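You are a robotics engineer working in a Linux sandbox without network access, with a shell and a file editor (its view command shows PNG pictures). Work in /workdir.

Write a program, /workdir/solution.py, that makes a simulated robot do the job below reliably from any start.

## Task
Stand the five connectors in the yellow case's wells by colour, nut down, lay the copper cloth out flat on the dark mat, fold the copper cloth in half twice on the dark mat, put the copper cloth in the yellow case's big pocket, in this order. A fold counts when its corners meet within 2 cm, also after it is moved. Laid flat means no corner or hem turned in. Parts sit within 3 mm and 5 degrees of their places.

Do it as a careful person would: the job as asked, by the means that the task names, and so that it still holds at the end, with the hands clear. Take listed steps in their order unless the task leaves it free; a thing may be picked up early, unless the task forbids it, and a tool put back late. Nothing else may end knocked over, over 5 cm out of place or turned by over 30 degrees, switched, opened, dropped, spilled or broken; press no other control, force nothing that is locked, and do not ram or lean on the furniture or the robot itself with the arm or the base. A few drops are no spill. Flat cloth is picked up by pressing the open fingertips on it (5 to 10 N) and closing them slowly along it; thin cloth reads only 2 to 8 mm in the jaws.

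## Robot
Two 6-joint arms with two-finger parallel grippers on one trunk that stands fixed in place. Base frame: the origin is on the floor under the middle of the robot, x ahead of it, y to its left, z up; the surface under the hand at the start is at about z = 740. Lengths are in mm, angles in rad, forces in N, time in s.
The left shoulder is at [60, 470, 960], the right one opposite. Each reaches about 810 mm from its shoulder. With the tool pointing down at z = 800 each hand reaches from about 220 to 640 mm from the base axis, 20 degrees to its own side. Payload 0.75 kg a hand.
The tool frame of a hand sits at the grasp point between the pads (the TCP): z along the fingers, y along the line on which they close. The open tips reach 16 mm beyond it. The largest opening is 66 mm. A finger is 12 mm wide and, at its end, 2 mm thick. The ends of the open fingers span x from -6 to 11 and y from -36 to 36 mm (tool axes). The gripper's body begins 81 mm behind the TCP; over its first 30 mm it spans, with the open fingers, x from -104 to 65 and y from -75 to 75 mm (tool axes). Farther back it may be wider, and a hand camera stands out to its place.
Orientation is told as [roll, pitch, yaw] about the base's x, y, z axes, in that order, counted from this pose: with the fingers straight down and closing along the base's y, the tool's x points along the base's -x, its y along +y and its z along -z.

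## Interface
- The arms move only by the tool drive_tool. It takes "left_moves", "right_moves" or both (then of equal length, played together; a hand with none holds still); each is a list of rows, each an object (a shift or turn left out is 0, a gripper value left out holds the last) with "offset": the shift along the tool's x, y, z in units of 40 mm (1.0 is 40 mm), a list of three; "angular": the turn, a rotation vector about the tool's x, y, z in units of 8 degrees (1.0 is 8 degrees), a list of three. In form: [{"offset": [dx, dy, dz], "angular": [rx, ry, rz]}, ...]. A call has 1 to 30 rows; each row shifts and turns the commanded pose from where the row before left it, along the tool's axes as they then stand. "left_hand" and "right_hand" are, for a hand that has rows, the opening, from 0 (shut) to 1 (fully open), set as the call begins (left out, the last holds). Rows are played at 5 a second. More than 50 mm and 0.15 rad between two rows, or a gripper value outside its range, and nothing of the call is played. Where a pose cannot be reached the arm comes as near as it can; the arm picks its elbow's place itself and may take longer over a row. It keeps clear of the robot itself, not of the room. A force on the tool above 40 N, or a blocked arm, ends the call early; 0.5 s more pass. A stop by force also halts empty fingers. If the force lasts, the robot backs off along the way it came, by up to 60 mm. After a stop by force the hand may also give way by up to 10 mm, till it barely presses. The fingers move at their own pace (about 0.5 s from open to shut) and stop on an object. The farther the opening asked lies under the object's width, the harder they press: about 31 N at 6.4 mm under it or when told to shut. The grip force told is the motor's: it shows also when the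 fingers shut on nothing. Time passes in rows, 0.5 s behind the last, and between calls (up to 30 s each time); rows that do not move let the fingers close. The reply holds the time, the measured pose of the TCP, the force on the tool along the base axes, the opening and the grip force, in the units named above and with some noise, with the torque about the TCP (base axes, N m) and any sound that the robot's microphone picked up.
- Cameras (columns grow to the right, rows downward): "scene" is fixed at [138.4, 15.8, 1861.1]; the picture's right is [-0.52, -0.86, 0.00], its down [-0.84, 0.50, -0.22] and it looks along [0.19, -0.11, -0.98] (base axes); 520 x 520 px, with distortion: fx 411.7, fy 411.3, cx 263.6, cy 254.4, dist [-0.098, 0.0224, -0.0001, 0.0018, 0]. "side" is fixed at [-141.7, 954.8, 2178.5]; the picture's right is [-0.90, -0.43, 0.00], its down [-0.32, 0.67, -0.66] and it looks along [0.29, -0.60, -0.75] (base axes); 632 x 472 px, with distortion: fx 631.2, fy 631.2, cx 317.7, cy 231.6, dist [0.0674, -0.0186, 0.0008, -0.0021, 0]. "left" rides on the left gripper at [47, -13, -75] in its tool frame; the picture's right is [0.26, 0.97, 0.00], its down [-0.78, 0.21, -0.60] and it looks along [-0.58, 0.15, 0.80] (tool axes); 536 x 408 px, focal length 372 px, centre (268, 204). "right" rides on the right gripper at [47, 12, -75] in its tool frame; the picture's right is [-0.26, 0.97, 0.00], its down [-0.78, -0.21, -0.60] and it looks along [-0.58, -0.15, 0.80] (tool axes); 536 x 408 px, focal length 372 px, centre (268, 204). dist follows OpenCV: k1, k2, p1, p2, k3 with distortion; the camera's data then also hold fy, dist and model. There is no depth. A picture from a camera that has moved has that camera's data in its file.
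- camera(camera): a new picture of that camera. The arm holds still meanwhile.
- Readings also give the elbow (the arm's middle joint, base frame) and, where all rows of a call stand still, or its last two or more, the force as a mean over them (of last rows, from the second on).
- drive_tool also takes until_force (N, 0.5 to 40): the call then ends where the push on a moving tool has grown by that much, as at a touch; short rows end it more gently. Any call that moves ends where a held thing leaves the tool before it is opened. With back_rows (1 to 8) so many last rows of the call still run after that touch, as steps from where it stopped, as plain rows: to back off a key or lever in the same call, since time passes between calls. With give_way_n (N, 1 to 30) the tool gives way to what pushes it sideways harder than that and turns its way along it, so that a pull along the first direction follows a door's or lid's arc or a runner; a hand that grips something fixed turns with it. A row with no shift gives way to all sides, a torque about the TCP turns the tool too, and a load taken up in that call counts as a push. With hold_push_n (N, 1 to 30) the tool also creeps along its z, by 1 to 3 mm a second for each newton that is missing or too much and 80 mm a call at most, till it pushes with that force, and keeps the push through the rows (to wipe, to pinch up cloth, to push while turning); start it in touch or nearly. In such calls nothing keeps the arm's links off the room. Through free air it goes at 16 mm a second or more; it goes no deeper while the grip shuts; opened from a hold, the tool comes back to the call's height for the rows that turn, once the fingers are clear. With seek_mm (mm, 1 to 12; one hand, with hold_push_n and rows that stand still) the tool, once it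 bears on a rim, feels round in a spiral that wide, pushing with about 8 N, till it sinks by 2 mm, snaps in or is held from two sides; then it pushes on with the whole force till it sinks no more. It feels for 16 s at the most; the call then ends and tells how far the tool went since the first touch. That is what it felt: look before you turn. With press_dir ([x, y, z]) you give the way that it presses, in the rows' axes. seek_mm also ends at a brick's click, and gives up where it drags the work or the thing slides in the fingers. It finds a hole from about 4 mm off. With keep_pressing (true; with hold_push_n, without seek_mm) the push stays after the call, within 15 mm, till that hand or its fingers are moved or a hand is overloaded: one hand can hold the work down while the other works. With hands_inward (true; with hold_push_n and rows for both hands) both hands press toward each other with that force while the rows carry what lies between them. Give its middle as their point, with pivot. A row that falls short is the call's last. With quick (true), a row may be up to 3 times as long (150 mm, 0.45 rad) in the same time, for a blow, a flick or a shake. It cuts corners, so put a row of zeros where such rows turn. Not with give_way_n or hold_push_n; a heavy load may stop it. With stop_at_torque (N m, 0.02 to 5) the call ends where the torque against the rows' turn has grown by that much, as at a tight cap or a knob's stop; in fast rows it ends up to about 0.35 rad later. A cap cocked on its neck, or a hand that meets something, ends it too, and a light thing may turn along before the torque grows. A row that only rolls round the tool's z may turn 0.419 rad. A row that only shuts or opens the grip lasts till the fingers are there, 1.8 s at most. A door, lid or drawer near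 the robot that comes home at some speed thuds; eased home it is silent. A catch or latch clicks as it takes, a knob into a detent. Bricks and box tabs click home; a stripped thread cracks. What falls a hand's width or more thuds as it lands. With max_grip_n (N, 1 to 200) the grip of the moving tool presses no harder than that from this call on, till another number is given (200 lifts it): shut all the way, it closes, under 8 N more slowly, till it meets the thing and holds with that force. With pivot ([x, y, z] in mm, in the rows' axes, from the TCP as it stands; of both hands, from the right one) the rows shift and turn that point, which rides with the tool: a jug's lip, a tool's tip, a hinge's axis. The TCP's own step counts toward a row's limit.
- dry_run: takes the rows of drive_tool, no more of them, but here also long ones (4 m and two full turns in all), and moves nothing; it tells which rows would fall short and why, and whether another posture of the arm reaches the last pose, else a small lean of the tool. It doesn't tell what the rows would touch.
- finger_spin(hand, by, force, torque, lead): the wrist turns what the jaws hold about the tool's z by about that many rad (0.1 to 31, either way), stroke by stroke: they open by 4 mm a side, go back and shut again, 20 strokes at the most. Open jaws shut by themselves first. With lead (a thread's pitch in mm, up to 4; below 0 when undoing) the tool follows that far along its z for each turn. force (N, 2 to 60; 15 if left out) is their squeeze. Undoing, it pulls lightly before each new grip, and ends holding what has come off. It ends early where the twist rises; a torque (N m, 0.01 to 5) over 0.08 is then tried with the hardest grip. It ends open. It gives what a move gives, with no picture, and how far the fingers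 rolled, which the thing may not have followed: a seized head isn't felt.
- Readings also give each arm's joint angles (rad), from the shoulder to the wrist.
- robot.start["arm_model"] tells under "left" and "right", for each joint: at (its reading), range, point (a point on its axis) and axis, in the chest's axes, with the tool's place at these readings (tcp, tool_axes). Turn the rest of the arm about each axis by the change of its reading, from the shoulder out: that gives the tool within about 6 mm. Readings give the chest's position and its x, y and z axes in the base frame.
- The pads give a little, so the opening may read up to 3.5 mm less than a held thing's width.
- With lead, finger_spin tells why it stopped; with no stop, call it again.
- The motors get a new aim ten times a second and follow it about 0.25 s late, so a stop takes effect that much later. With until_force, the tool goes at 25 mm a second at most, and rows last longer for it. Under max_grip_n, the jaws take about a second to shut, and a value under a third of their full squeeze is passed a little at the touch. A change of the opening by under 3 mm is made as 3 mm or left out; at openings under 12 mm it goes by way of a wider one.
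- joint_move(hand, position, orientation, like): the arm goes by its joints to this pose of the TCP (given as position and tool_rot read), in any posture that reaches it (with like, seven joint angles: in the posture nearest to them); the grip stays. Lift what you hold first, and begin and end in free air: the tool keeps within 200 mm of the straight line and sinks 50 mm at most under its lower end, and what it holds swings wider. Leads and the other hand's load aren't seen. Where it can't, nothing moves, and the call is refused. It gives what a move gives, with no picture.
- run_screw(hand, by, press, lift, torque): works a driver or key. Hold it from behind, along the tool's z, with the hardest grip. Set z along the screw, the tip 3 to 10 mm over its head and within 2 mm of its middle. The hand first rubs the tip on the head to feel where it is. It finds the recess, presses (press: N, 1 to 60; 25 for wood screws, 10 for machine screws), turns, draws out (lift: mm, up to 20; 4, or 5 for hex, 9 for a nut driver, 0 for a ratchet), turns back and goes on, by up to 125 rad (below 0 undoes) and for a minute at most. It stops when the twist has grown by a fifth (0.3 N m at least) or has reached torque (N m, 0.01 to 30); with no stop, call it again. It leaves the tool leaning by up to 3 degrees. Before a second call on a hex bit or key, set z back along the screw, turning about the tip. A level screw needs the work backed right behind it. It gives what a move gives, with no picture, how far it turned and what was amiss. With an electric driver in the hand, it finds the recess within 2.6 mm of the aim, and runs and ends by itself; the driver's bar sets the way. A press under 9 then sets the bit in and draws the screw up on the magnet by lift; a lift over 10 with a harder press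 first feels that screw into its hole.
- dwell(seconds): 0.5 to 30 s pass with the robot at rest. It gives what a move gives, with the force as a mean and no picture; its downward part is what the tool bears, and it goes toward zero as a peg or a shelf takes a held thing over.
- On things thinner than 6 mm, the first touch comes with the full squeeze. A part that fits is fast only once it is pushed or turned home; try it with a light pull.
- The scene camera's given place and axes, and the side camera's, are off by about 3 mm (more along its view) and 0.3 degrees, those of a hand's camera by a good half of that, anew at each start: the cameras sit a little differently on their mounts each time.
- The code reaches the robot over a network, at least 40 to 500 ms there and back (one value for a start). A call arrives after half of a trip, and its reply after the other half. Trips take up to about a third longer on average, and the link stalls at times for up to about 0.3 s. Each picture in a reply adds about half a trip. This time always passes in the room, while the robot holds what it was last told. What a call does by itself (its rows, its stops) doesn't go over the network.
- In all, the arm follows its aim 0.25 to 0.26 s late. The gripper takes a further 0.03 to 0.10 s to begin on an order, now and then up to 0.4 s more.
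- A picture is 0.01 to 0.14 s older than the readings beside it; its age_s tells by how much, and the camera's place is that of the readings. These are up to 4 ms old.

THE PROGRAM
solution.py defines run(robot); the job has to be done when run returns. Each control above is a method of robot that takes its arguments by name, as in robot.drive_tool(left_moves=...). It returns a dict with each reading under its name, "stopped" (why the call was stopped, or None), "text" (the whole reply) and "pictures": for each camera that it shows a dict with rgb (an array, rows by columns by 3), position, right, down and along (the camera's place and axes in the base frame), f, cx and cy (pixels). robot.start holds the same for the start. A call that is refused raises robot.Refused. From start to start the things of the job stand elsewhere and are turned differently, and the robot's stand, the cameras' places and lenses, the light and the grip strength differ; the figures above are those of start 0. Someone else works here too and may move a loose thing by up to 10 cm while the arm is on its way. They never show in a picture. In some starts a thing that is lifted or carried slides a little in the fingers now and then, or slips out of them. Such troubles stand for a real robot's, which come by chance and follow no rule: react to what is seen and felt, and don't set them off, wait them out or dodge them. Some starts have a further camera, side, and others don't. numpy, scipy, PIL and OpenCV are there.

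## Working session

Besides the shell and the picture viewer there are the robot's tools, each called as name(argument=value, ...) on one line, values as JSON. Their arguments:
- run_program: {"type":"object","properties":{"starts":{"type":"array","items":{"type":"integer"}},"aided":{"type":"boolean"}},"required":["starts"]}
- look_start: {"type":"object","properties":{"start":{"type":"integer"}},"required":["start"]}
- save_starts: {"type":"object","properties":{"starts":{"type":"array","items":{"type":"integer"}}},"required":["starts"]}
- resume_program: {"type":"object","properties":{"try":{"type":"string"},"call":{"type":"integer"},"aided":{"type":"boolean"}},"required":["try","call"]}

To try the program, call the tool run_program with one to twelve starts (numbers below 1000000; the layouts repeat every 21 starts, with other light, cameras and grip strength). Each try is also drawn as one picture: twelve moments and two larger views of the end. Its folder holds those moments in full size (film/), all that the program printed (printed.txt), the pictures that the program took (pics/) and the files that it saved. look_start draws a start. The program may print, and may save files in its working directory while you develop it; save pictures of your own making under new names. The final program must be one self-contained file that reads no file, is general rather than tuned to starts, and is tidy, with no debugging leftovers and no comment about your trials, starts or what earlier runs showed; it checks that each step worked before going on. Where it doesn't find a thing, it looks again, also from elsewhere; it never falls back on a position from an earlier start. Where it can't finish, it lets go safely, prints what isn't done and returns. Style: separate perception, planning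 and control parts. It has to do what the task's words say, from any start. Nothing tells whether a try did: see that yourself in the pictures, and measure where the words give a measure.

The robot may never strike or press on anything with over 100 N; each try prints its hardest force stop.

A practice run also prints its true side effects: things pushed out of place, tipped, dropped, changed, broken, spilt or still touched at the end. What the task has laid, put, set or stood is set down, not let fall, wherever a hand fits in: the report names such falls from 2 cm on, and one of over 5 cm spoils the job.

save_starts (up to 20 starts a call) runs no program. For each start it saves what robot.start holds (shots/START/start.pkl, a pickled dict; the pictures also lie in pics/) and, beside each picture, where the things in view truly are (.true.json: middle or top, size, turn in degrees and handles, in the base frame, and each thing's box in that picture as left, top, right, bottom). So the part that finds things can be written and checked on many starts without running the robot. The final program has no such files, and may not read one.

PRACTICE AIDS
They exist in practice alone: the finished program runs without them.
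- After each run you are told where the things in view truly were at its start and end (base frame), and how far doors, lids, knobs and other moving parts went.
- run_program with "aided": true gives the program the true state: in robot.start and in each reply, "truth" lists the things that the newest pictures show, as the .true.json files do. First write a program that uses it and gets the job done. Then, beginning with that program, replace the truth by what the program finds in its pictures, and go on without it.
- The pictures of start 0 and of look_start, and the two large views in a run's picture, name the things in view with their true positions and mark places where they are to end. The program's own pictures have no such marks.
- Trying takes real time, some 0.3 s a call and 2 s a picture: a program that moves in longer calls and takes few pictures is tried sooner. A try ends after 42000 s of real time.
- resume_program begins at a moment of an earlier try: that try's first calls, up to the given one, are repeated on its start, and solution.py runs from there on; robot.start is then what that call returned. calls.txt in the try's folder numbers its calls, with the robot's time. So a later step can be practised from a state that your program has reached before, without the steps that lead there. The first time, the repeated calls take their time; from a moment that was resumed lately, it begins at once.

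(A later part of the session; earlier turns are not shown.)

```bash
cd /workdir; cat src/80_cloth.py
```

```text
# ======================================================================================
# Control: the cloth
# ======================================================================================

SIDE = {"left": 1, "right": -1}
OTHER_HAND = {"left": "right", "right": "left"}
SLOW_GRIP, FIRM_GRIP = 7.8, 25.0
SLOW_JAW_STEP = 1.65
SAME_FACE, OTHER_FACE = 1, -1


class Pinch:
    """A way to pinch up an edge: the inner finger stands on cloth of that bulk, the outer one sweeps the mat.

    depth is how far the middle between the open fingers lies inside the edge.
    """

    def __init__(self, gap, depth, push, bulk=0.0, most_tilt=0.0):
        self.gap, self.depth, self.push, self.bulk, self.most_tilt = gap, depth, push, bulk, most_tilt

    def tilt(self, gap):
        """The tilt that keeps the outer finger down at that opening."""
        return min(np.arcsin(min(1.0, self.bulk / max(gap, 1.0))), self.most_tilt) + 1.5 * DEG

    def sweep(self, gap, outer, count):
        """Rows that keep the inner fingertip still while the fingers close. outer: the sign of the way outward."""
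        def about_inner(opening):
            return frame(np.eye(3), (0, -outer * opening / 2, TIP))

        frames = [np.eye(4)]
        for k in range(1, count + 1):
            opening = max(0.0, gap - 2 * SLOW_JAW_STEP * k)
            roll = twist(np.r_[outer * (self.tilt(opening) - self.tilt(gap)), 0, 0, 0, 0, 0])
            frames.append(about_inner(gap + 6) @ roll @ np.linalg.inv(about_inner(opening)))
        return steps_through(frames)


class Underhand(Pinch):
    """A pinch in which the outer finger lies still under the cloth and the inner one comes down on it."""

    def sweep(self, gap, outer, count):
        return super().sweep(gap, -outer, count)


# Pinches that are tried one after another till one holds. A deep one may double a limp tip, a shallow one
# slides over a stiff tip.
ONE_LAYER = [Pinch(30, 0.5, 5), Pinch(38, 12, 5), Pinch(46, 16, 5), Pinch(56, 21, 6)]
FOUR_LAYERS = [Pinch(42, 4, 6, 6.5, 0.33), Pinch(60, 18, 7, 6.5, 0.33)]
# Ridge pinches: opening, push.
RIDGES = [(42, 7), (46, 8.5)]
CREASE_RIDGES = [(44, 8.5), (46, 10)]


def in_reach(poses):
    if any(p is None for p in poses.values()):
        raise Setback("the cloth is out of reach")
    return poses


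class Hold:
    """How a hand holds a tip: its yaw and lean at the pinch, the way to its outer finger, where on
    the flat cloth the fingertips are, counted from the tip, and which face is to come up."""

    SLIP = 3.5

    def __init__(self, p, gap, tip):
        self.yaw, self.lean, self.face = p[3], p[4:], SAME_FACE
        self.outer = left_of(way(p[3])) * np.sign(left_of(way(p[3])) @ tip.outward)
        self.skew = wrap(heading(self.outer) - heading(tip.outward))
        offset = moved(frame_of(p), TIP * UP)[:2] - (gap / 2 - self.SLIP) * self.outer - tip.xy
        self.depth, self.aside = -offset @ tip.outward, offset @ left_of(tip.outward)

    def place(self, tip):
        """Where the fingertips are when the held tip lies there."""
        return tip.xy - self.depth * tip.outward + self.face * self.aside * left_of(tip.outward)

    def turn(self, outward):
        """The turn of the hand after which the held tip lies that way."""
        return wrap(heading(self.face * turned(outward, self.face * self.skew)) - heading(self.outer))


class Handling:
    """Takes, carries and lays the cloth."""

    # The fingers let go low and tilted outward: a tip that was bent upright would stay raised.
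    LAY_TILT, LAY_HEIGHT = 0.6, 17.0
    CREEP = 1.0

    def __init__(self, job):
        self.job, self.rig, self.arms, self.held = job, job.rig, job.rig.arms, job.held

    def shape(self):
        return self.job.first_seen(Shape.seen_in, "cloth", [hand for hand in HANDS if hand not in self.held])

    def floor(self, hand, xy=None):
        """The height at which this hand meets what lies under the cloth."""
        z = MAT_Z if xy is None else support_z(xy, self.job.mat, self.job.case)
        return z + self.job.touch[HANDS.index(hand)]

    def holds(self, hand):
        return 0.9 < self.rig.gap(hand) < 20

    def tips(self, hand):
        return moved(self.rig.tool(hand), TIP * UP)

    def move(self, stations, **options):
        """Leads the hands through stations (hand: pose)."""
        stopped = self.rig.glide({hand: [station[hand] for station in stations] for hand in stations[0]}, **options)
        if stopped and stopped != OUT_OF_REACH:
            raise Setback(stopped)

    def carry(self, stations, **options):
        self.move(stations, **options)
        if not all(self.holds(hand) for hand in stations[0]):
            raise Setback("the cloth has left the fingers")

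    def hover(self, poses):
        """Brings the open hands to these poses from above, with an idle hand out of the way."""
        self.job.park(*(hand for hand in HANDS if hand not in poses and hand not in self.held))
        over = {hand: self.arms[hand].reaching(p[:2], 870, p[3], p[4:]) for hand, p in poses.items()}
        near = all(norm(self.rig.pose(hand)[:2] - p[:2]) < 75 for hand, p in poses.items())
        self.move([over] * (not near) + [poses], pace=25 if near else 45, gaps=dict.fromkeys(poses, FULL_GAP), rest=1)

    def look_along(self, sights, run):
        """Close-ups of places (hand: tip) along their outward ways, if the hands turn so, from run mm short of them."""
        poses = {}
        for hand, sight in sights.items():
            bearing = self.arms[hand].bearing(sight.xy)
            yaw = bearing + np.clip(wrap(heading(sight.outward) - bearing), -2.1, 2.1)
            over_case = (np.abs(unplaced(self.job.case, sight.xy)) < CASE_HALF).all()
            poses[hand] = self.arms[hand].reaching(sight.xy - run * way(yaw), 853 if over_case else 815, yaw)
        self.move([poses], pace=45, rest=1, gaps=dict.fromkeys(poses, FULL_GAP))
        return {hand: self.rig.look(hand) for hand in sights}

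    def pinch_poses(self, spots, pinch):
        return in_reach({hand: pinch_pose(self.arms[hand], tip.flat(), self.floor(hand, tip.xy) + pinch.bulk / 2,
                                          pinch.depth, pinch.tilt(pinch.gap)) for hand, tip in spots.items()})

    def locate(self, spots, poses):
        """Looks at each tip from two places over its pinch."""
        views = {hand: [] for hand in spots}
        for inward in (28, -22):
            shifts = {hand: inward * tip.outward + 14 * way(poses[hand][3]) for hand, tip in spots.items()}
            self.hover({hand: backed(poses[hand], 50) - np.r_[shift, 0, 0, 0, 0] for hand, shift in shifts.items()})
            for hand in spots:
                views[hand].append(self.rig.look(hand))
        found = {hand: tip_in_space(*views[hand], tip, self.floor(hand, tip.xy), 32) for hand, tip in spots.items()}
        if None in found.values():
            raise Setback("a corner is not where it was")
        return found

    def take(self, spots, pinches=ONE_LAYER, aimed=True):
        """Pinches a tip with each hand; if aimed, where the hand's camera shows it."""
        spots, waiting = dict(spots), list(spots)
        for pinch in pinches:
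            if aimed:
                seeking = {hand: spots[hand] for hand in waiting}
                spots.update(self.locate(seeking, self.pinch_poses(seeking, pinch)))
            poses = self.pinch_poses({hand: spots[hand] for hand in waiting}, pinch)
            self.hover({hand: backed(p, 42) for hand, p in poses.items()})
            self.rig.descend(poses, [30, 20], backed)
            for hand in waiting if aimed else []:
                seen = tip_near(self.rig.look(hand), spots[hand], self.floor(hand, spots[hand].xy), 10) or spots[hand]
                poses[hand][:2] += seen.xy - spots[hand].xy
                spots[hand] = seen
            self.touch_down(poses, pinch.gap, pinch.push)
            self.held.update({hand: Hold(self.rig.pose(hand), pinch.gap, spots[hand].flat()) for hand in waiting})
            self.shut(waiting, pinch.push, pinch)
            waiting = self.empty_handed(waiting)
            if not waiting:
                return spots
        raise Setback("the fingers get no hold on the cloth")

    def ridge_poses(self, spots, lean=0.0):
        return in_reach({hand: ridge_pose(self.arms[hand], spot, self.floor(hand, spot.xy), lean)
                         for hand, spot in spots.items()})

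    def take_ridges(self, spots, lean=0.0, ridges=RIDGES):
        """Pinches a ridge of the upper layer with each hand, with as much cloth from either side."""
        waiting = list(spots)
        for gap, push in ridges:
            poses = self.ridge_poses({hand: spots[hand] for hand in waiting}, lean)
            self.rig.descend(poses, [30, 20], backed)
            self.touch_down(poses, gap, push)
            self.held.update({hand: Hold(self.rig.pose(hand), gap, spots[hand]) for hand in waiting})
            self.shut(waiting, push)
            waiting = self.empty_handed(waiting)
            if not waiting:
                return
        raise Setback("the fingers get no hold on the cloth")

    def empty_handed(self, hands):
        """Opens and lifts those of the hands that have shut on nothing. Gives them."""
        empty = [hand for hand in hands if not self.holds(hand)]
        if empty:
            self.rig.still(empty, 1, gaps=dict.fromkeys(empty, 20))
            self.move([self.lift_off(empty, 40)])
        return empty

    def touch_down(self, poses, gap, push):
        """Presses the open fingertips down at these poses. Under the load they creep away from the shoulder."""
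        rig = self.rig
        poses = {hand: p - np.r_[self.CREEP * way(self.arms[hand].bearing(p)), 0, 0, 0, 0] for hand, p in poses.items()}
        for height in (12, 10, 9):
            rig.descend(poses, [height], gaps=dict.fromkeys(poses, gap))
            if all(norm(rig.pose(hand)[:2] - p[:2]) < 2.5 for hand, p in poses.items()):
                break
        rig.descend(poses, [3, -2])
        for _ in range(3):
            rig.still(poses, 4, hold_push_n=push)
            heights = {hand: rig.pose(hand)[2] - p[2] for hand, p in poses.items()}
            if max(heights.values()) < 6:
                break
        for hand, height in heights.items():
            self.job.touch[HANDS.index(hand)] += 0.3 * np.clip(height, -3, 3)

    def shut(self, hands, push, pinch=None):
        """Closes slowly; with the hands at rest, or moving as a pinch at an edge calls for."""
        count = int(max(self.rig.gap(hand) for hand in hands) / 2 / SLOW_JAW_STEP) + 4
        rows = dict.fromkeys(hands, [np.zeros(6)] * count)
        for hand in hands if pinch else []:
            outer = np.sign(self.rig.tool(hand)[:2, 1] @ self.held[hand].outer)
            rows[hand] = pinch.sweep(self.rig.gap(hand), outer, count)
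        shut = dict.fromkeys(hands, 0)
        self.rig.drive(rows, gaps=shut, hold_push_n=push, max_grip_n=SLOW_GRIP)
        self.rig.still(hands, 2, gaps=shut, hold_push_n=push, max_grip_n=FIRM_GRIP)

    def station(self, places, height, turns, leans=None):
        """Poses with the fingertips that high over the mat, each hand turned from its yaw at the pinch."""
        poses = {}
        for hand, xy in places.items():
            arm = self.arms[hand]
            yaw = np.clip(self.held[hand].yaw + turns[hand], arm.bearing(xy) - 2.3, arm.bearing(xy) + 2.3)
            poses[hand] = arm.reaching(xy, self.floor(hand) + height, yaw, leans[hand] if leans else (0.0, 0.0))
        return poses

    def over(self, targets, height, tilt=0.0, shift=(0.0, 0.0)):
        """Poses that have the held tips over their targets."""
        return self.station({hand: self.held[hand].place(tip) + shift for hand, tip in targets.items()}, height,
                            {hand: self.held[hand].turn(tip.outward) for hand, tip in targets.items()},
                            {hand: -tilt * tip.outward for hand, tip in targets.items()})

    def lift_off(self, hands, height=30):
        return {hand: raised(self.rig.pose(hand), height) for hand in hands}

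    def release(self, poses, gap=22):
        """Comes down to the poses, opens and draws the fingers back, so that nothing is taken along."""
        self.rig.descend(poses, [12, 5, 0])
        self.rig.still(poses, 1, gaps=dict.fromkeys(poses, gap))
        away = {hand: withdrawn(p, 40) for hand, p in poses.items()}
        self.move([away, {hand: raised(p, 30) for hand, p in away.items()}], pace=12)
        for hand in poses:
            del self.held[hand]

    def let_go(self):
        """Lowers whatever the hands still hold to the mat, and opens them."""
        holding = [hand for hand in self.held if self.holds(hand)]
        places = {hand: self.tips(hand)[:2] for hand in holding}
        if any(self.tips(hand)[2] > MAT_Z + 40 for hand in holding):
            middle = np.mean(list(places.values()), 0)
            shift = np.clip((420, self.job.mat[1] / 2) - middle, -400, 400)
            turns = dict.fromkeys(holding, 0.0)
            places = {hand: xy + shift for hand, xy in places.items()}
            height = max(self.tips(hand)[2] for hand in holding) - MAT_Z
            self.rig.glide({hand: [self.station({hand: xy}, z, turns)[hand] for z in (max(height, 130), 30)]
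                            for hand, xy in places.items()}, pace=20)
        self.rig.still(HANDS, 2, gaps=dict.fromkeys(HANDS, 40))
        self.held.clear()


class Spreading(Handling):
    """Lays the cloth out flat."""

    EDGE_HEIGHT = 40.0
    # The hands draw the cloth this far toward the robot as they lay it.
    DRAWN_ALONG = 8.0
    # A roll is this long only if its tail is a corner.
    FULL_ROLL = 365.0

    def fetch(self, shape):
        """Takes the cloth by its upper layer, wherever it is, and lays it down anew on the left of the mat."""
        spot = shape.core()
        on_mat = support_z(spot, self.job.mat, self.job.case) <= MAT_Z
        hand = "left" if on_mat and norm(spot - self.arms["left"].shoulder[:2]) < 710 else "right"
        spots = {hand: Tip(spot, spot - self.arms[hand].shoulder[:2])}
        self.hover({hand: backed(self.ridge_poses(spots)[hand], 60)})
        self.take_ridges(spots)
        if hand == "left":
            self.draw_out(spot, self.roll_line())
            self.put_down("left")
        else:
            heap = np.array([380.0, 30.0])
            self.carry([self.lift_off([hand]), self.station({hand: spot}, 340, {hand: 0.0}),
                        self.station({hand: heap + (0, 60)}, 340, {hand: 0.0})], pace=25)
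            self.release(self.station({hand: heap}, 45, {hand: 0.0}), 40)

    def roll_line(self):
        return max(340, self.job.mat[0] - 108)

    def put_down(self, hand):
        self.release({hand: raised(self.rig.pose(hand), MAT_Z + self.LAY_HEIGHT - self.tips(hand)[2])})

    def open_out(self, shape):
        """From a heap by way of a roll and a triangle, which show the corners one after the other."""
< truncated lines 307-356 >
...er((-235, 0), 215), over((-45, 0), 50, 0.3), over((0, 0), 26, 0.5)], pace=20)
        self.release(self.over({"left": ends["left"]}, self.LAY_HEIGHT, self.LAY_TILT))
        return ends["right"]

    def lay_again(self, shape):
        corners = shape.corners()
        self.lay_by(best_edge(self.arms, zip(corners, corners[1:] + corners[:1]), shape), shape)

    def turn_over(self, shape):
        """Lays the cloth by its far corners, which brings up what was turned under."""
        self.lay_by(share_out(self.arms, sorted(shape.corners(), key=lambda tip: tip.xy[0])[2:])[1], shape)

    def lay_by(self, corners, shape):
        self.lay_by_edge(OTHER_FACE if turns_over(self.take(corners), shape) else SAME_FACE)

    def lay_by_edge(self, face):
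        """Hangs the cloth from two neighbouring corners and lays it toward the robot, its far hem dragging."""
        for hold in self.held.values():
            hold.face = face
        middle = cloth_place(self.job.mat) + (self.DRAWN_ALONG, 0)
        diagonals = {hand: np.array([-1, SIDE[hand]]) for hand in HANDS}
        targets = {hand: Tip(middle + diagonal * CLOTH_SIDE / 2, diagonal) for hand, diagonal in diagonals.items()}

        def over(run, height, tilt=0.0):
            """Tips that are turned over are bent down, and upright fingers bend them back."""
            return self.over(targets, height, tilt if face == SAME_FACE else 0.2 * tilt, (run, 0))

        start, first = self.lift_off(HANDS), over(200, 300)
        half_way = {hand: (start[hand] + first[hand]) / 2 for hand in HANDS}
        self.carry([start, half_way, first, over(300, 345)], pace=25, rest=2)
        self.carry([over(run, height) for run, height in ((240, 270), (150, 215), (40, 215), (10, 345))], pace=28)
        farthest = min(362, self.job.mat[0] + MAT_HALF - targets["left"].xy[0] - 18)
        self.carry([over(farthest, 340)], pace=25, rest=4)
        height = self.EDGE_HEIGHT
        steps = (farthest - 35, 285), (235, 262), (130, 190), (45, 55 + height, 0.2), (14, 17 + height, 0.45)
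        self.carry([over(*step) for step in steps], pace=20)
        self.release(over(0, height, self.LAY_TILT))

    def look_at_corners(self, shape):
        """Finds the open cloth's corners, anticlockwise from the near right; their flaw is how blunt they look.

        Seen from over the cloth, a corner that is only raised looks whole.
        """
        self.corners = near_right, far_right, far_left, near_left = frame_tips(shape.frame())
        for tips in ({"left": far_left, "right": far_right}, {"left": near_left, "right": near_right}):
            for hand, view in self.look_along(tips, 75).items():
                tips[hand].flaw = bluntness(view, tips[hand], MAT_Z + 2)
        self.job.report("corners cut off by " + ", ".join(f"{tip.flaw:.1f}" for tip in self.corners) + " mm")
        return self.corners

    def smooth(self, shape):
        """One hand holds the cloth down, while the other one flattens what is turned in or up on its side."""
        for hand, other in OTHER_HAND.items():
            dents = [dent for dent in turned_in(self.corners, NEAT_CORNERS)
                     if SIDE[hand] * (dent.xy[1] - shape.middle[1]) > 0]
            if dents:
                self.pin_down(other, shape.middle + (0, 100 * SIDE[other]))
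            for dent in dents:
                self.brush(hand, dent)

    def pin_down(self, hand, xy):
        """Presses the cloth to the mat there with one hand, while the other one makes room."""
        other = OTHER_HAND[hand]
        pin = self.arms[hand].reaching(xy, self.floor(hand), self.arms[hand].bearing(xy))
        aside = (xy[0] - 60, xy[1] + 260 * SIDE[other])
        waiting = self.arms[other].reaching(aside, self.floor(other) + 70, self.arms[other].bearing(aside))
        lifted = {hand: self.lift_off([hand], 45 * (self.tips(hand)[2] < 850))[hand] for hand in HANDS}
        self.move([lifted, {hand: raised(pin, 50), other: waiting}], pace=40, gaps={hand: 8, other: 0})
        self.rig.descend({hand: pin}, [25, 10, 0])
        self.rig.still([hand], 4, hold_push_n=8, keep_pressing=True)

    def brush(self, hand, dent):
        """Passes outward just above the cloth, which turns a flap back, and presses the flap down."""
        arm = self.arms[hand]
        yaw = arm.bearing(dent.xy) + wrap(heading(dent.outward) - arm.bearing(dent.xy), np.pi / 2)

        def over(run, height):
            return {hand: arm.reaching(dent.xy + run * dent.outward, self.floor(hand) + height, yaw)}

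        runs = np.linspace(-dent.flaw - 24, dent.flaw - 3, 4)
        self.move([over(runs[0] - 14, 45)], pace=35)
        self.rig.descend(over(runs[0] - 7, 0), [25, 12])
        for run in runs:
            self.rig.settle(over(run, 4))
        self.rig.settle(over(runs[-1], -1))
        self.rig.still([hand], 4, hold_push_n=3)
        self.move([self.lift_off([hand], 45)], pace=25)


class Folding(Handling):
    """Folds the flat cloth twice and puts it into the pocket.

    For a fold the hands lift the cloth by the line of the crease, so that its halves hang
    side by side, and lay them down together.
    """

    # The ways down: how far the hands are short of their landing, their height, the share of their tilt.
    # The doubled cloth hangs splayed, and its leading half must be dragged back before it bears.
    FIRST_DRAPE = [(202, 164, 0.0), (182, 140, 0.0), (130, 112, 0.0), (65, 70, 0.3), (15, 30, 0.8), (0, 12, 1.0)]
    SECOND_DRAPE = [(250, 170, 0.0), (205, 152, 0.0), (160, 134, 0.0), (110, 102, 0.0), (60, 66, 0.3), (15, 30, 0.8),
                    (0, 12, 1.0)]
    # On a bared hem the fingers stand with their outer edges; later they lean on to make room for the far hand.
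    ON_EDGE = 0.42
    LEANING_BACK = np.array([0.74, 0.0])
    PEEL = 23.0
    FOLD_TILT, FOLD_RUN = 0.62, 6.5

    def find_hems(self, hems, lean=0.0, pinch=None):
        """The hems as the hands' cameras show them from over their pinches."""
        poses = self.pinch_poses(hems, pinch) if pinch else self.ridge_poses(hems, lean)
        self.hover({hand: backed(p, 42) for hand, p in poses.items()})
        found = {hand: hem_near(self.rig.look(hand), hem, self.floor(hand)) for hand, hem in hems.items()}
        if None in found.values():
            raise Setback("a hem is not where it was")
        return found

    def peel(self, hem):
        """Slides the upper layer back from the open hem, for a pinch takes one layer only."""
        start, finish = (self.ridge_poses({"left": hem.inside(depth)}, self.ON_EDGE) for depth in (9, 9 + self.PEEL))
        self.rig.descend(start, [30, 20], backed)
        self.touch_down(start, 42, 5)
        self.rig.slide("left", start["left"], finish["left"], 5)
        self.move([self.lift_off(["left"], 30)], pace=30)

    def take_lower_layer(self, hem):
        """The left hand takes the lower layer at the open hem, on which the upper one then rides, and leans back."""
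        def station(xy, height):
            return self.station({"left": xy}, height, {"left": 0.0}, {"left": self.held["left"].lean})

        self.peel(self.find_hems({"left": hem}, self.ON_EDGE)["left"])
        for _ in range(3):
            hem = self.find_hems({"left": hem}, self.ON_EDGE)["left"]
            self.take_ridges({"left": hem.inside(5.5)}, self.ON_EDGE)
            xy = self.tips("left")[:2]
            self.held["left"].lean = self.LEANING_BACK
            self.carry([station(xy, 24)], pace=12)
            self.rig.settle(station(xy, 27))
            if not lies_at(self.rig.look("left"), hem, self.floor("left")):
                return
            self.release(station(xy - 12 * hem.outward, 8), 42)
        raise Setback("the fingers get no hold on the lower layer")

    def drape(self, ends, trailing, steps, tilts, aside=0.0):
        """Lifts the cloth and lays it so that it trails behind the hands, which come in from aside."""
        turns = dict.fromkeys(ends, 0.0)

        def station(places, height, share):
            leans = {hand: self.held[hand].lean + share * np.array(tilts[hand]) for hand in ends}
            return self.station(places, height, turns, leans)

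        def over(run, height, share):
            shift = run * trailing + aside * np.clip((run - 130) / 100, 0, 1) * left_of(trailing)
            return station({hand: xy + shift for hand, xy in ends.items()}, height, share)

        hanging, *sinking, landed = (over(*step) for step in steps)
        lifted = station({hand: self.tips(hand)[:2] for hand in ends}, 178, 0.0)
        self.carry([self.lift_off(ends, 25), lifted, hanging], pace=16, rest=3)
        self.carry(sinking, pace=16)
        self.release(landed)

    def halve(self, shape):
        """The first fold: its crease comes to lie across the mat, away from the robot."""
        right, _, left, _ = side_middles(shape.frame())
        hems = self.find_hems({"left": left, "right": right})
        self.take_ridges({hand: hem.inside(10) for hand, hem in hems.items()})
        half = norm(self.tips("left") - self.tips("right")) / 2 + 1
        ends = {hand: strip_place(self.job.mat) + (0, SIDE[hand] * half) for hand in HANDS}
        self.drape(ends, way(np.pi), self.FIRST_DRAPE, dict.fromkeys(HANDS, (-0.3, 0)))

    def quarter(self, shape):
        """The second fold: its crease comes to lie toward the case."""
        _, far, _, near = side_middles(shape.frame())
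        self.take_lower_layer(near)
        far = self.find_hems({"right": far})["right"]
        self.take_ridges({"right": far.inside(13)}, ridges=CREASE_RIDGES)
        span = norm(self.tips("left") - self.tips("right")) + 1
        end = packet_place(self.job.case)
        for hold in self.held.values():
            hold.lean = hold.lean + (0, 0.3)
        ends, tilts = {"left": end, "right": end + (span, 0)}, {"left": (-0.3, 0), "right": (0, 0)}
        self.drape(ends, way(np.pi / 2), self.SECOND_DRAPE, tilts, end[0] - 320)

    def take_fold(self, fold, run, tilt):
        """Slides the outer finger under the fold and brings the inner one down on it, which pleats no layer."""
        pinch = Underhand(36, 0, 3)

        def under(depth):
            z = self.floor("right", fold.xy) + pinch.gap / 2 * np.sin(tilt)
            middle = depth + pinch.gap / 2 * np.cos(tilt)
            return in_reach({"right": pinch_pose(self.arms["right"], fold, z, middle, tilt)})

        start, finish = under(-11), under(run)
        self.rig.descend(start, [32, 20], gaps={"right": pinch.gap})
        self.touch_down(start, pinch.gap, pinch.push)
        self.rig.slide("right", start["right"], finish["right"], pinch.push)
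        self.held["right"] = Hold(self.rig.pose("right"), pinch.gap, fold)
        self.shut(["right"], pinch.push, pinch)
        return not self.empty_handed(["right"])

    def take_packet(self, shape, forward):
        """Takes the packet by the middle of its last fold, where no layer can be missed.

        Gives a function for the poses in which that fold faces forward.
        """
        def station(xy, height, tilt=0.45):
            return self.station({"right": xy}, height, {"right": self.held["right"].turn(forward)},
                                {"right": -tilt * forward})

        fold = side_middles(shape.frame())[0]
        for run in (self.FOLD_RUN, self.FOLD_RUN + 10):
            fold = self.find_hems({"right": fold}, pinch=FOUR_LAYERS[0])["right"]
            if self.take_fold(fold, run, self.FOLD_TILT):
                return station
        self.take(self.find_hems({"right": fold}, pinch=FOUR_LAYERS[0]), FOUR_LAYERS, aimed=False)
        return station

    def look_at_stack(self, shape):
        """Gives how far apart the packet's free corners lie."""
        corner = frame_tips(shape.frame())[3]
        z = support_z(shape.middle, self.job.mat, self.job.case)
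        hand = "left" if z == MAT_Z else "right"
        view = self.look_along({hand: Tip(corner.xy, -corner.outward)}, 45)[hand]
        self.stack = Stack(view, corner, z)
        self.job.report(f"corners {self.stack.spread:.1f} mm apart, the top one off by {-self.stack.offset.round()}")
        return self.stack.spread

    def look_at_strip(self, shape):
        """Gives how far apart the corners lie after the first fold."""
        near_right, _, _, near_left = frame_tips(shape.frame())
        corners = {"left": near_left, "right": near_right}
        views = self.look_along({hand: Tip(tip.xy, -tip.outward) for hand, tip in corners.items()}, 45)
        left, right = (Stack(views[hand], corners[hand], MAT_Z).spread for hand in HANDS)
        self.job.report(f"corners {left:.1f} and {right:.1f} mm apart")
        return max(left, right)

    def draw_top(self, shape):
        """Draws the packet's top corner, and the upper half with it, over the corners that show under it."""
        arm, stack = self.arms["left"], self.stack
        xy = stack.top - 32 * frame_tips(shape.frame())[3].outward
        start = arm.reaching(xy, self.floor("left") + 6, arm.bearing(xy))
        self.hover({"left": raised(start, 45)})
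        self.rig.descend({"left": start}, [30, 20], gaps={"left": 8})
        self.touch_down({"left": start}, 8, 3)
        start[:2] = self.rig.pose("left")[:2]
        self.rig.slide("left", start, start + np.r_[top_shift(stack), 0, 0, 0, 0], 3)
        self.move([self.lift_off(["left"], 12), self.lift_off(["left"], 45)], pace=15)

    def square_up(self, shape):
        """Tows the packet over the mat with its fold raised, so that its layers pull straight."""
        self.job.park("left")
        entry = pocket_entry(self.job.case)
        station = self.take_packet(shape, entry.outward)
        start = self.tips("right")[:2]
        end = start + np.clip((entry.inside(88).xy - start) * (0.3, 1), -150, 40)
        path = [station(start + share * (end - start), height) for share, height in ((0.3, 68), (0.65, 72))]
        self.carry([self.lift_off(["right"], 25), *path, station(end - 14 * entry.outward, 32)], pace=12)
        self.release(station(end, 14), 30)

    def stow(self, shape):
        """Tows the packet into the pocket."""
        self.job.find_landmarks()
        entry = pocket_entry(self.job.case)
        inward = entry.outward
        station = self.take_packet(shape, inward)
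        start = self.tips("right")[:2]

        def beyond_wall(run, height, tilt=0.45):
            return station(entry.xy + run * inward + 10 * np.clip(1 - run / 150, 0, 1) * left_of(inward), height, tilt)

        way_left = (entry.xy - start) @ inward
        run_up = [station(start + 0.4 * (entry.xy - start), 45)] * int(way_left > 60)
        steps = (-20, 72), (40, 70), (100, 55)
        over_wall = [beyond_wall(run, height) for run, height in steps if run > 15 - way_left]
        self.carry([self.lift_off(["right"], 25), *run_up, *over_wall, beyond_wall(172, 28, 0.3)], pace=12)
        self.release(beyond_wall(182, 16, 0.3), 30)
```

```bash
cd /workdir; cat src/35_cloth.py; cat src/40_planning.py
```

```text
# ======================================================================================
# Perception: the cloth
# ======================================================================================

TABLE = Plan((150, -660), (740, 640), 1.5)
SEEN_WIDER = 5.0


class Tip:
    """A pointed place on the cloth's outline.

    flaw is how far it is from a square corner, rise how high it stands over the table.
    """

    def __init__(self, xy, outward, flaw=0.0, rise=0.0):
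        self.xy, self.outward, self.flaw, self.rise = np.asarray(xy, float), unit(outward), flaw, rise

    def shifted(self, by):
        return Tip(self.xy + by, self.outward, self.flaw, self.rise)

    def inside(self, depth):
        return self.shifted(-depth * self.outward)

    def flat(self):
        """The tip as it would lie if it were not raised."""
        return Tip(self.xy + min(self.rise ** 2 / 40, self.rise) * self.outward, self.outward, self.flaw)


def copper_map(view, grid, z):
    """Where on a grid of points at that height the picture shows copper cloth."""
    pixels = view.project(at_height(grid, z))
    chroma = view.sample(view.chroma, pixels)
    redness = chroma[..., 0] - 0.45 * chroma[..., 1]
    seen = view.shows(pixels, none_of(DARK, RED, YELLOW))
    slate = ndimage.maximum_filter(view.labels == SLATE, 7)
    mask = seen & (redness > np.where(view.pick(slate, pixels, False), 0.14, 0.17))
    return cv2.morphologyEx(mask.astype(np.uint8), cv2.MORPH_OPEN, np.ones((3, 3)))


class Shape:
    """The cloth's outline from above, as points STEP mm apart, anticlockwise."""

    STEP = 2.0

    def __init__(self, contour):
        if cv2.contourArea(contour.astype(np.float32), True) < 0:
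            contour = contour[::-1]
        contour = ndimage.gaussian_filter1d(contour, 1.2, axis=0, mode="wrap")
        closed = np.vstack([contour, contour[:1]])
        run = np.r_[0, np.cumsum(norm(np.diff(closed, axis=0)))]
        stations = np.arange(0, run[-1], self.STEP)
        self.points = np.stack([np.interp(stations, run, closed[:, k]) for k in (0, 1)], 1)
        moments = cv2.moments(self.points.astype(np.float32))
        self.share = moments["m00"] / CLOTH_SIDE ** 2
        self.middle = np.array([moments["m10"], moments["m01"]]) / moments["m00"]

    @staticmethod
    def seen_in(view):
        """The largest patch of cloth on the table, or None."""
        contours, _ = cv2.findContours(copper_map(view, TABLE.xy, MAT_Z + 2), cv2.RETR_EXTERNAL, cv2.CHAIN_APPROX_NONE)
        largest = max(contours, key=cv2.contourArea, default=None)
        if largest is None or cv2.contourArea(largest) * TABLE.cell ** 2 < 0.05 * CLOTH_SIDE ** 2:
            return None
        return Shape(TABLE.to_xy(largest[:, 0]))

    def stretch(self, index, first, last):
        """The points from first to last mm along the outline from a point."""
        steps = np.arange(round(first / self.STEP), round(last / self.STEP) + 1)
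        return self.points[(index + steps) % len(self.points)]

    def tip_at(self, index, leg=40):
        legs = [self.stretch(index, -leg, -8)[::-1], self.stretch(index, 8, leg)]
        ways = [unit(part[-4:].mean(0) - part[:4].mean(0)) for part in legs]
        bends = [np.abs((part - part.mean(0)) @ left_of(along)).max() for part, along in zip(legs, ways)]
        angle = wrap(heading(ways[0]) - heading(ways[1]) - np.pi) + np.pi
        normals = left_of(np.array(ways))
        point = self.points[index]
        offsets = [(part.mean(0) - point) @ normal for part, normal in zip(legs, normals)]
        blunt = norm(np.linalg.lstsq(normals, offsets, rcond=0.1)[0])
        flaw = sum(bends) + max(0.0, blunt - 3) + 20 * abs(angle - np.pi / 2)
        outward = unit(point - self.stretch(index, -24, 24).mean(0))
        return Tip(point + 2.5 * outward, outward, flaw)

    def tips(self):
        """All pointed places, the most like a corner first."""
        before, after = (np.roll(self.points, k, 0) for k in (8, -8))
        bulge = ((self.points - before) * -left_of(unit(after - before))).sum(1)
        peaks = (bulge == ndimage.maximum_filter1d(bulge, 15, mode="wrap")) & (bulge > 4)
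        return sorted((self.tip_at(index) for index in np.flatnonzero(peaks)), key=lambda tip: tip.flaw)

    def farthest(self, direction):
        return self.tip_at(int((self.points @ direction).argmax()))

    def core(self):
        """A place deep inside it, toward the near left."""
        places = Plan(self.points.min(0), self.points.max(0), 10.0).xy.reshape(-1, 2)
        return min(places, key=lambda xy: max(self.beyond(xy), -65) + 0.03 * (xy[0] - xy[1]))

    def box(self):
        """The corners of the tightest rectangle round it, anticlockwise."""
        corners = cv2.boxPoints(cv2.minAreaRect(self.points.astype(np.float32))).astype(float)
        return corners[np.argsort(heading((corners - corners.mean(0)).T))]

    def corners(self):
        """The tips toward the rectangle's corners."""
        box = self.box()
        return [self.farthest(unit(box[k] - box[k - 1]) + unit(box[k] - box[k - 3])) for k in range(4)]

    def frame(self):
        """Where the outer lines of its four sides meet, anticlockwise from the near right."""
        box = self.box()
        normals, offsets = [], []
        for a, b in zip(np.roll(box, 1, 0), box):
            along = unit(b - a)
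            run, depth = (self.points - a) @ along, (self.points - a) @ left_of(along)
            near = (depth < 45) & (np.abs(run / norm(b - a) - 0.5) < 0.38)
            run, depth, line = run[near], depth[near], np.zeros(2)
            for slack in (20, 10, 5, 3, 3) * int(near.sum() > 10):
                miss = depth - np.polyval(line, run)
                line = np.polyfit(run, depth, 1, w=1 / np.hypot(1, np.maximum(miss, -0.3 * miss) * 2 / slack))
            normals.append(left_of(along) - line[0] * along)
            offsets.append(normals[-1] @ a + line[1])
        return np.array([np.linalg.solve([normals[k], normals[k - 3]], [offsets[k], offsets[k - 3]]) for k in range(4)])

    def beyond(self, xy):
        """How far a point lies outside the outline (below 0: inside)."""
        return -cv2.pointPolygonTest(self.points.astype(np.float32), (float(xy[0]), float(xy[1])), True)

    def dents(self, least):
        """Places where the outline falls short of its frame by more than that, the deepest first."""
        corners = self.frame()
        border = np.vstack([np.linspace(a, b, 40, endpoint=False) for a, b in zip(corners, np.roll(corners, -1, 0))])
        depths = np.array([self.beyond(xy) for xy in border])
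        dents = []
        for k in np.argsort(-depths):
            if depths[k] > least and all(norm(border[k] - dent.xy) > 65 for dent in dents):
                inner = self.points[norm(self.points - border[k]) < depths[k] + 2].mean(0)
                dents.append(Tip(inner, border[k] - inner, flaw=depths[k]))
        return dents


def side_middles(corners):
    """The middles of a frame's sides with their ways outward: right, far, left, near."""
    middles = (corners + np.roll(corners, -1, 0)) / 2
    return [Tip(middles[k], middles[k] - middles[k - 2]) for k in range(4)]


def frame_tips(corners):
    """A frame's corners with their ways outward: near right, far right, far left, near left."""
    return [Tip(corners[k], unit(corners[k] - corners[k - 1]) + unit(corners[k] - corners[k - 3])) for k in range(4)]


def side_lengths(corners):
    return norm(np.roll(corners, -1, 0) - corners)


def tip_near(view, tip, z, slack):
    """The tip as a hand's camera shows it from close by; None if it isn't within slack."""
    plan = Plan(tip.xy - 25 - slack, tip.xy + 25 + slack, 0.75)
    offsets = plan.xy[copper_map(view, plan.xy, z + tip.rise) > 0] - tip.xy
    along, across = offsets @ tip.outward, offsets @ left_of(tip.outward)
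    near = (np.abs(across) < max(16, 0.7 * slack)) & (along > -10 - slack)
    if near.sum() < 40:
        return None
    reach = along[near] - 0.15 * np.abs(across[near])
    offset = offsets[near][reach > reach.max() - 0.8].mean(0)
    return tip.shifted(offset) if norm(offset) < slack else None


def tip_in_space(inner, outer, tip, z, slack):
    """The tip with its rise, from a view from over the cloth and one from over the tip."""
    first, second = (tip_near(view, Tip(tip.xy, tip.outward, tip.flaw), z, slack) for view in (inner, outer))
    if first is None or second is None:
        return second
    slopes = [(seen.xy - view.eye[:2]) / (view.eye[2] - z) for seen, view in ((first, inner), (second, outer))]
    rise = np.clip((first.xy - second.xy) @ tip.outward / ((slopes[0] - slopes[1]) @ tip.outward), 0, 30)
    return Tip(second.xy - rise * slopes[1], tip.outward, tip.flaw, rise)


def hem_near(view, spot, z, slack=25):
    """The spot moved onto the hem as a hand's camera shows it; None if no hem is within slack."""
    runs, across = np.arange(-slack, slack, 0.5), np.arange(-22, 22.1, 2)
    grid = spot.xy + runs[None, :, None] * spot.outward + across[:, None, None] * left_of(spot.outward)
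    ends = [runs[line > 0].max() for line in copper_map(view, grid, z) if line.any()]
    if len(ends) < 8 or np.median(ends) > slack - 2:
        return None
    return spot.shifted(np.median(ends) * spot.outward)


def lies_at(view, hem, z):
    """Whether cloth lies on the mat just inside that place of a hem."""
    runs, across = np.arange(4, 14, 0.5), np.arange(-12, 12.1, 1)
    grid = hem.xy - runs[None, :, None] * hem.outward + across[:, None, None] * left_of(hem.outward)
    return copper_map(view, grid, z).mean() > 0.5


def bluntness(view, corner, z):
    """By how much a corner of the flat cloth is cut off, as a hand's camera shows it."""
    plan = Plan(corner.xy - 60, corner.xy + 60, 0.75)
    points = plan.xy[copper_map(view, plan.xy, z) > 0]
    if not len(points):
        return 60.0
    slant = 0.6
    right, ahead, left = ((points @ turned(corner.outward, angle)).max() for angle in (-slant, 0.0, slant))
    return ((right + left) / 2 / np.cos(slant) - ahead) / np.tan(slant)


def innermost_line(shade):
    """The thin dark line that crosses all rows of a grey picture nearest to its plain first columns.

    Gives its column in each row.
    """
    slopes = np.arange(-2, 3)
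    curvatures = [ndimage.gaussian_filter(shade, 1.6, order=order) for order in ((2, 0), (1, 1), (0, 2))]
    gains = []
    for slope in slopes:
        a, b = unit((-slope, 1))
        ridge = a * a * curvatures[0] + 2 * a * b * curvatures[1] + b * b * curvatures[2]
        ridge = sum(np.roll(ridge, (k, k * slope), (0, 1)) for k in range(-int(7 * b), int(7 * b) + 1))
        grain = 1.48 * np.median(np.abs(ridge[:, :60])) + 1e-6
        strength = np.clip(ridge / grain - 1.7, -1, 1.2) * np.exp((200 - np.arange(shade.shape[1])) / 80)
        gains.append(strength - 0.25 * (abs(slope) != 1))
    total, steps = np.zeros(shade.shape[1]), []
    for gain in np.swapaxes(gains, 0, 1):
        options = gain + [ndimage.shift(total, slope, order=0, cval=-1e9) for slope in slopes]
        total = options.max(0)
        steps.append(slopes[options.argmax(0)])
    columns = [int(total.argmax())]
    for step in steps[:0:-1]:
        columns.append(columns[-1] - step[columns[-1]])
    return columns[::-1]


class Stack:
    """The free corners of the folded cloth from close by: the top layer's, and those that show under it.

    spread is how far apart they lie, offset the way from the top one to the others.
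    """

    def __init__(self, view, corner, z):
        across, along = np.arange(-50, 50.1, 0.5), np.arange(-115, 20, 0.5)
        grid = corner.xy + across[:, None, None] * left_of(corner.outward) + along[None, :, None] * corner.outward
        shade = view.sample(view.logs.mean(-1), view.project(at_height(grid, z + 6)))
        edge = grid[np.arange(len(grid)), innermost_line(shade)]
        reach = ndimage.gaussian_filter1d(edge @ corner.outward, 2)
        self.top = edge[reach > reach.max() - 0.7].mean(0)

        chroma = view.sample(cv2.GaussianBlur(view.chroma, (0, 0), 1), view.project(at_height(grid, z + 2)))
        alike = norm(chroma - np.median(chroma[:, :60], (0, 1))) < 0.4
        patches = ndimage.label(ndimage.binary_opening(alike, np.ones((3, 3))))[0]
        cloth = grid[patches == np.bincount(patches[:, :60].ravel()).argmax()]
        lower = np.array([cloth[(cloth @ turned(corner.outward, angle)).argmax()] for angle in (-0.45, 0.45)])
        self.offset = lower.mean(0) - self.top
        self.spread = max(*norm(lower - self.top), norm(lower[0] - lower[1]))


# ======================================================================================
# Planning
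# ======================================================================================

def finger_room(p, gap, posts):
    """The least distance from the fingers, which widen upward, to posts [x, y, top, radius]."""
    x, y, z = moved(np.linalg.inv(frame_of(p)), posts[:, :3]).T
    rise = np.maximum(TIP - z, 0)
    beside = np.maximum(np.abs(x) - 10 - 0.3 * rise, 0)
    behind = np.maximum(np.abs(y) - gap / 2 - 3 - 0.22 * rise, np.maximum(gap / 2 - np.abs(y), -5))
    room = np.where(beside > 0, np.hypot(beside, np.maximum(behind, 0)), behind) - posts[:, 3]
    return np.min(room[z < TIP + 3], initial=100.0)


def roomiest(arm, poses, gap, posts, dislike):
    """Of the poses that the arm has, also higher up, the one that leaves the fingers most room; or None."""
    for p in sorted(poses, key=lambda p: dislike(p) - min(finger_room(p, gap, posts), 16)):
        if arm.takes(p) and arm.joints_for(raised(p, 90)) is not None:
            return p
    return None


def standing_grip(arm, connector, foot, gap, posts):
    """The pose that takes a standing connector from above. Near the robot's plate it leans inward, far off outward."""
    bearing, z = arm.bearing(foot), foot[2] + connector.grip_height
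    poses = []
    for yaw in bearing + np.arange(-100, 101, 5) * DEG:
        lean = min(0.0, 1.2 * most_lean_ahead(at_height(foot, z - TIP), yaw) - 0.02) / max(np.cos(yaw), 0.1)
        poses += [pose(foot, z, yaw, (lean + more) * way(yaw)) for more in (0.0, 0.2, 0.4) if lean > -0.62]
    return roomiest(arm, poses, gap, posts, lambda p: 2 * abs(p[3] - bearing) + 20 * norm(p[4:]))


def lying_grip(arm, connector, where, gap, posts, leans, shifts=(0,)):
    """The pose that takes a lying connector across its body, with one of the leans and shifts toward its nut."""
    middle, nutward = connector.middle(where), unit(-where[:2, 2])
    bearing, across = arm.bearing(middle), left_of(nutward)
    poses = []
    for way_round, lean, shift, roll, aside in itertools.product((1, -1), leans, shifts, (0, -0.2, 0.2, -0.4, 0.4),
                                                                 range(-6, 7, 2)):
        if way_round * lean > -0.5:
            yaw, spot = bearing + wrap(heading(way_round * nutward) - bearing), middle - shift * where[:3, 2]
            z = spot[2] - connector.radius + 2.5 + FINGER_HALF * abs(np.sin(lean)) + gap / 2 * abs(np.sin(roll))
            poses.append(by_tips(pose(spot[:2] + aside * across, z, yaw, lean * nutward + roll * across)))

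    def dislike(p):
        tips = moved(frame_of(p), TIP * UP)
        off = 0.3 * abs(moved(np.linalg.inv(frame_of(p)), middle)[1]) + 0.4 * abs((tips - middle)[:2] @ nutward)
        return abs(p[3] - bearing) + off + 20 * abs(p[4:] @ across) + 3 * abs(p[4:] @ nutward)

    return roomiest(arm, poses, gap, posts, dislike)


def holding_poses(arm, held, where, height=0.0):
    """Poses that bring a held thing into that frame, turned any way about the vertical through it at that height."""
    pivot = frame(np.eye(3), moved(where, height * UP))
    return [pose_of(pivot @ twist(np.r_[yaw * UP, 0, 0, 0]) @ np.linalg.inv(pivot) @ where @ np.linalg.inv(held),
                    arm.bearing(pivot[:2, 3])) for yaw in np.arange(0, 360, 5) * DEG]


def resting_pose(arm, connector, held, where, posts):
    """The pose that sets a held connector down in that frame, turned so that a lying one is across the arm's line."""
    bearing = arm.bearing(connector.middle(where))
    poses = [p for p in holding_poses(arm, held, where, connector.side_height) if abs(p[3] - bearing) < 2.3]

    def dislike(p):
        nutward = -(frame_of(p) @ held)[:2, 2]
        return 0.2 * abs(p[3] - bearing) - min(arm.slack(p), 70) / 20 - 2 * nutward @ way(bearing - 1.2)

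    return roomiest(arm, poses, 0.0, posts, dislike)


def near_edge(mat):
    """The x of the bench's near edge, which runs just outside the mat."""
    return mat[0] - MAT_HALF - EDGE_BEFORE_MAT


def off_the_edge(p, own, gap, posts, mat):
    """The pose moved away from the bench's edge, as far as the fingers and their load (own posts) have room."""
    def rooms(run):
        apart = norm(posts[:, None, :2] - own[:, :2] - (run, 0)) - posts[:, 3:] - own[:, 3]
        return np.r_[apart.min(1), finger_room(p + (run, 0, 0, 0, 0, 0), gap, posts)]

    run, least = 0.0, np.minimum(rooms(0.0) - 1, 12)
    while own[:, 0].min() + run < near_edge(mat) + 110 and (rooms(run + 3) > least).all():
        run += 3
    return p + (run, 0, 0, 0, 0, 0)


def low_path(start, end, posts, radius):
    """A way for a connector's foot, round the posts if that lets it stay lower. Gives its turning point and height."""
    def height(via):
        points = np.vstack([np.linspace(start, via, 30), np.linspace(via, end, 30)])
        near = norm(posts[:, None, :2] - points).min(1) < posts[:, 3] + radius + 17
        return max(CASE_RIM_Z, posts[near, 2].max(initial=0.0)) + 18

    vias = [(start + end) / 2] + [end + (-50, dy) for dy in (0, -30, 30)] + [end + (55, dy) for dy in (0, -60, 60)]
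    via = min(vias, key=lambda via: height(via) + 0.03 * (norm(via - start) + norm(end - via)))
    return via, height(via)


def pinch_pose(arm, tip, z, depth, tilt=0.0, liked_lean=0.0):
    """Fingers that close on the tip's outward line, depth mm inside it, the outer one lower by tilt.

    Both fingertips have to bear, so the hand may only lean across that line, on which it then
    sets their lower edges. Where that is not enough to reach, the line is turned.
    """
    xy = tip.xy - depth * tip.outward
    bearing = arm.bearing(xy)
    swing = wrap(heading(tip.outward) + np.pi / 2 - bearing, np.pi)
    for share in np.arange(1, -0.01, -0.05):
        yaw = bearing + share * swing
        closing = left_of(way(yaw)) * np.sign(left_of(way(yaw)) @ tip.outward)
        for lean in sorted(np.arange(-0.36, 0.76, 0.03), key=lambda lean: abs(lean - liked_lean)):
            edge = FINGER_HALF * np.clip(lean / 0.1, -1, 1)
            p = by_tips(pose(xy + edge * way(yaw), z + edge * np.sin(lean), yaw, lean * way(yaw) - tilt * closing))
            if arm.takes(p) and arm.joints_for(raised(p, 55)) is not None:
                return p
    return None


def ridge_pose(arm, spot, z, liked_lean):
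    """Fingers that close across the spot's outward line, and so raise a ridge along it."""
    return pinch_pose(arm, Tip(spot.xy, left_of(spot.outward)), z, 0.0, liked_lean=liked_lean)


def pinch_cost(arm, tip):
    """How awkward the tip is for this arm, in rad of leaning and turning."""
    p = pinch_pose(arm, tip, MAT_Z, 11)
    if p is None:
        return np.inf
    return norm(p[4:]) + 2 * abs(way(p[3]) @ tip.outward)


def share_out(arms, tips):
    """Gives two tips to the hands. Returns how awkward that is, and which hand takes which."""
    spots = dict(zip(HANDS, sorted(tips, key=lambda tip: -tip.xy[1])))
    across = unit(spots["left"].xy - spots["right"].xy)[1]
    return sum(pinch_cost(arms[hand], spots[hand]) for hand in HANDS) + 1 - across, spots


def turns_over(spots, shape):
    """Whether cloth that is lifted by these tips and drawn toward the robot lands on its other face."""
    return left_of(spots["left"].xy - spots["right"].xy) @ (shape.middle - spots["right"].xy) > 0


def best_edge(arms, pairs, shape):
    """Of pairs of neighbouring corners, the one to lay the cloth by. Turning it over undoes curls."""
    def cost(pair):
        awkward, spots = share_out(arms, pair)
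        return 10 * awkward + pair[0].flaw + pair[1].flaw - 10 * turns_over(spots, shape)

    return share_out(arms, min(pairs, key=cost))[1]


def best_tip(arm, shape):
    """The tip of a heap that looks most like a free corner; None if the arm reaches none."""
    costs = {tip: tip.flaw + 8 * pinch_cost(arm, tip) + 0.1 * tip.xy.sum() for tip in shape.tips()[:6]}
    return min((tip for tip in costs if np.isfinite(costs[tip])), key=costs.get, default=None)


MOST_DENT = 13.0
# How blunt the corners may look, from the near right on: to need no smoothing, and to pass after it.
NEAT_CORNERS, FLAT_CORNERS = (5, 5, 5, 5.5), (5, 7, 7, 5.5)


def turned_in(corners, limits):
    """Where those corners are bent that are blunter than their limits."""
    return [Tip(tip.inside(tip.flaw + 4).xy, tip.outward, flaw=tip.flaw + 4)
            for tip, limit in zip(corners, limits) if tip.flaw > limit]


def cloth_place(mat):
    """Where the middle of the flat cloth should be: on the mat, and in good reach of both hands."""
    return np.array([np.clip(432, mat[0] - 32, mat[0] + 25), mat[1] + 19])


def strip_place(mat):
    """Where the middle of the first fold should be: on the mat, and with room for both hands side by side."""
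    return np.array([469.0, np.clip(-20, mat[1] - 34, mat[1] + 34)])


def hangs_over(shape, mat):
    return shape.points[:, 0].min() < near_edge(mat)


def is_square(shape):
    """Whether all of the cloth lies open, but for its corners."""
    corners = shape.frame()
    hems_whole = all(norm(corners - dent.xy).min() < 45 for dent in shape.dents(MOST_DENT))
    return shape.share > 0.94 and side_lengths(corners).min() > CLOTH_SIDE - 16 and hems_whole


def lies_ready(shape, mat):
    """Whether the open cloth lies on the mat, straight and in reach."""
    corners = shape.frame()
    askew = heading(corners[1] + corners[2] - corners[0] - corners[3])
    return (np.abs(unplaced(mat, corners)).max() < MAT_HALF + 2 and abs(askew) < 10 * DEG
            and norm(shape.middle - cloth_place(mat)) < 35 and corners[:, 0].min() > 240)


def measures(shape, length, width, slack):
    """Whether the cloth fills a rectangle with these sides along x and y. Layers that miss each other lengthen them."""
    corners = shape.frame()
    filled = shape.share * CLOTH_SIDE ** 2 / cv2.contourArea(corners.astype(np.float32))
    excess = side_lengths(corners) - SEEN_WIDER - [length, width] * 2
    return filled > 0.88 and excess.min() > -32 and excess.max() < slack


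def top_shift(stack):
    """How far to draw the packet's top corner: toward the robot, and away from the fold, which gives less."""
    return np.array([np.clip(stack.offset[0] + 2, -30, 0), np.clip(0.7 * (stack.offset[1] - 3), 0, 12)])


def pocket_entry(case):
    """The middle of the pocket's wall on the mat's side, pointing into the pocket."""
    inward = way(case[2] - np.pi / 2)
    return Tip(placed(case, POCKET_MIDDLE) - CASE_HALF[1] * inward, inward)


def packet_place(case):
    """Where the near end of the second fold should lie: in reach, and nearly in line with the pocket."""
    entry, y = pocket_entry(case).xy, -90.0
    return np.array([np.clip(entry[0] - CLOTH_SIDE / 4 - 0.35 * (y - entry[1]), 325, 390), y])


def beyond_pocket(shape, case):
    """How far the cloth reaches beyond the pocket's floor."""
    return (np.abs(unplaced(case, shape.points) - POCKET_MIDDLE) - POCKET_HALF).max()
```

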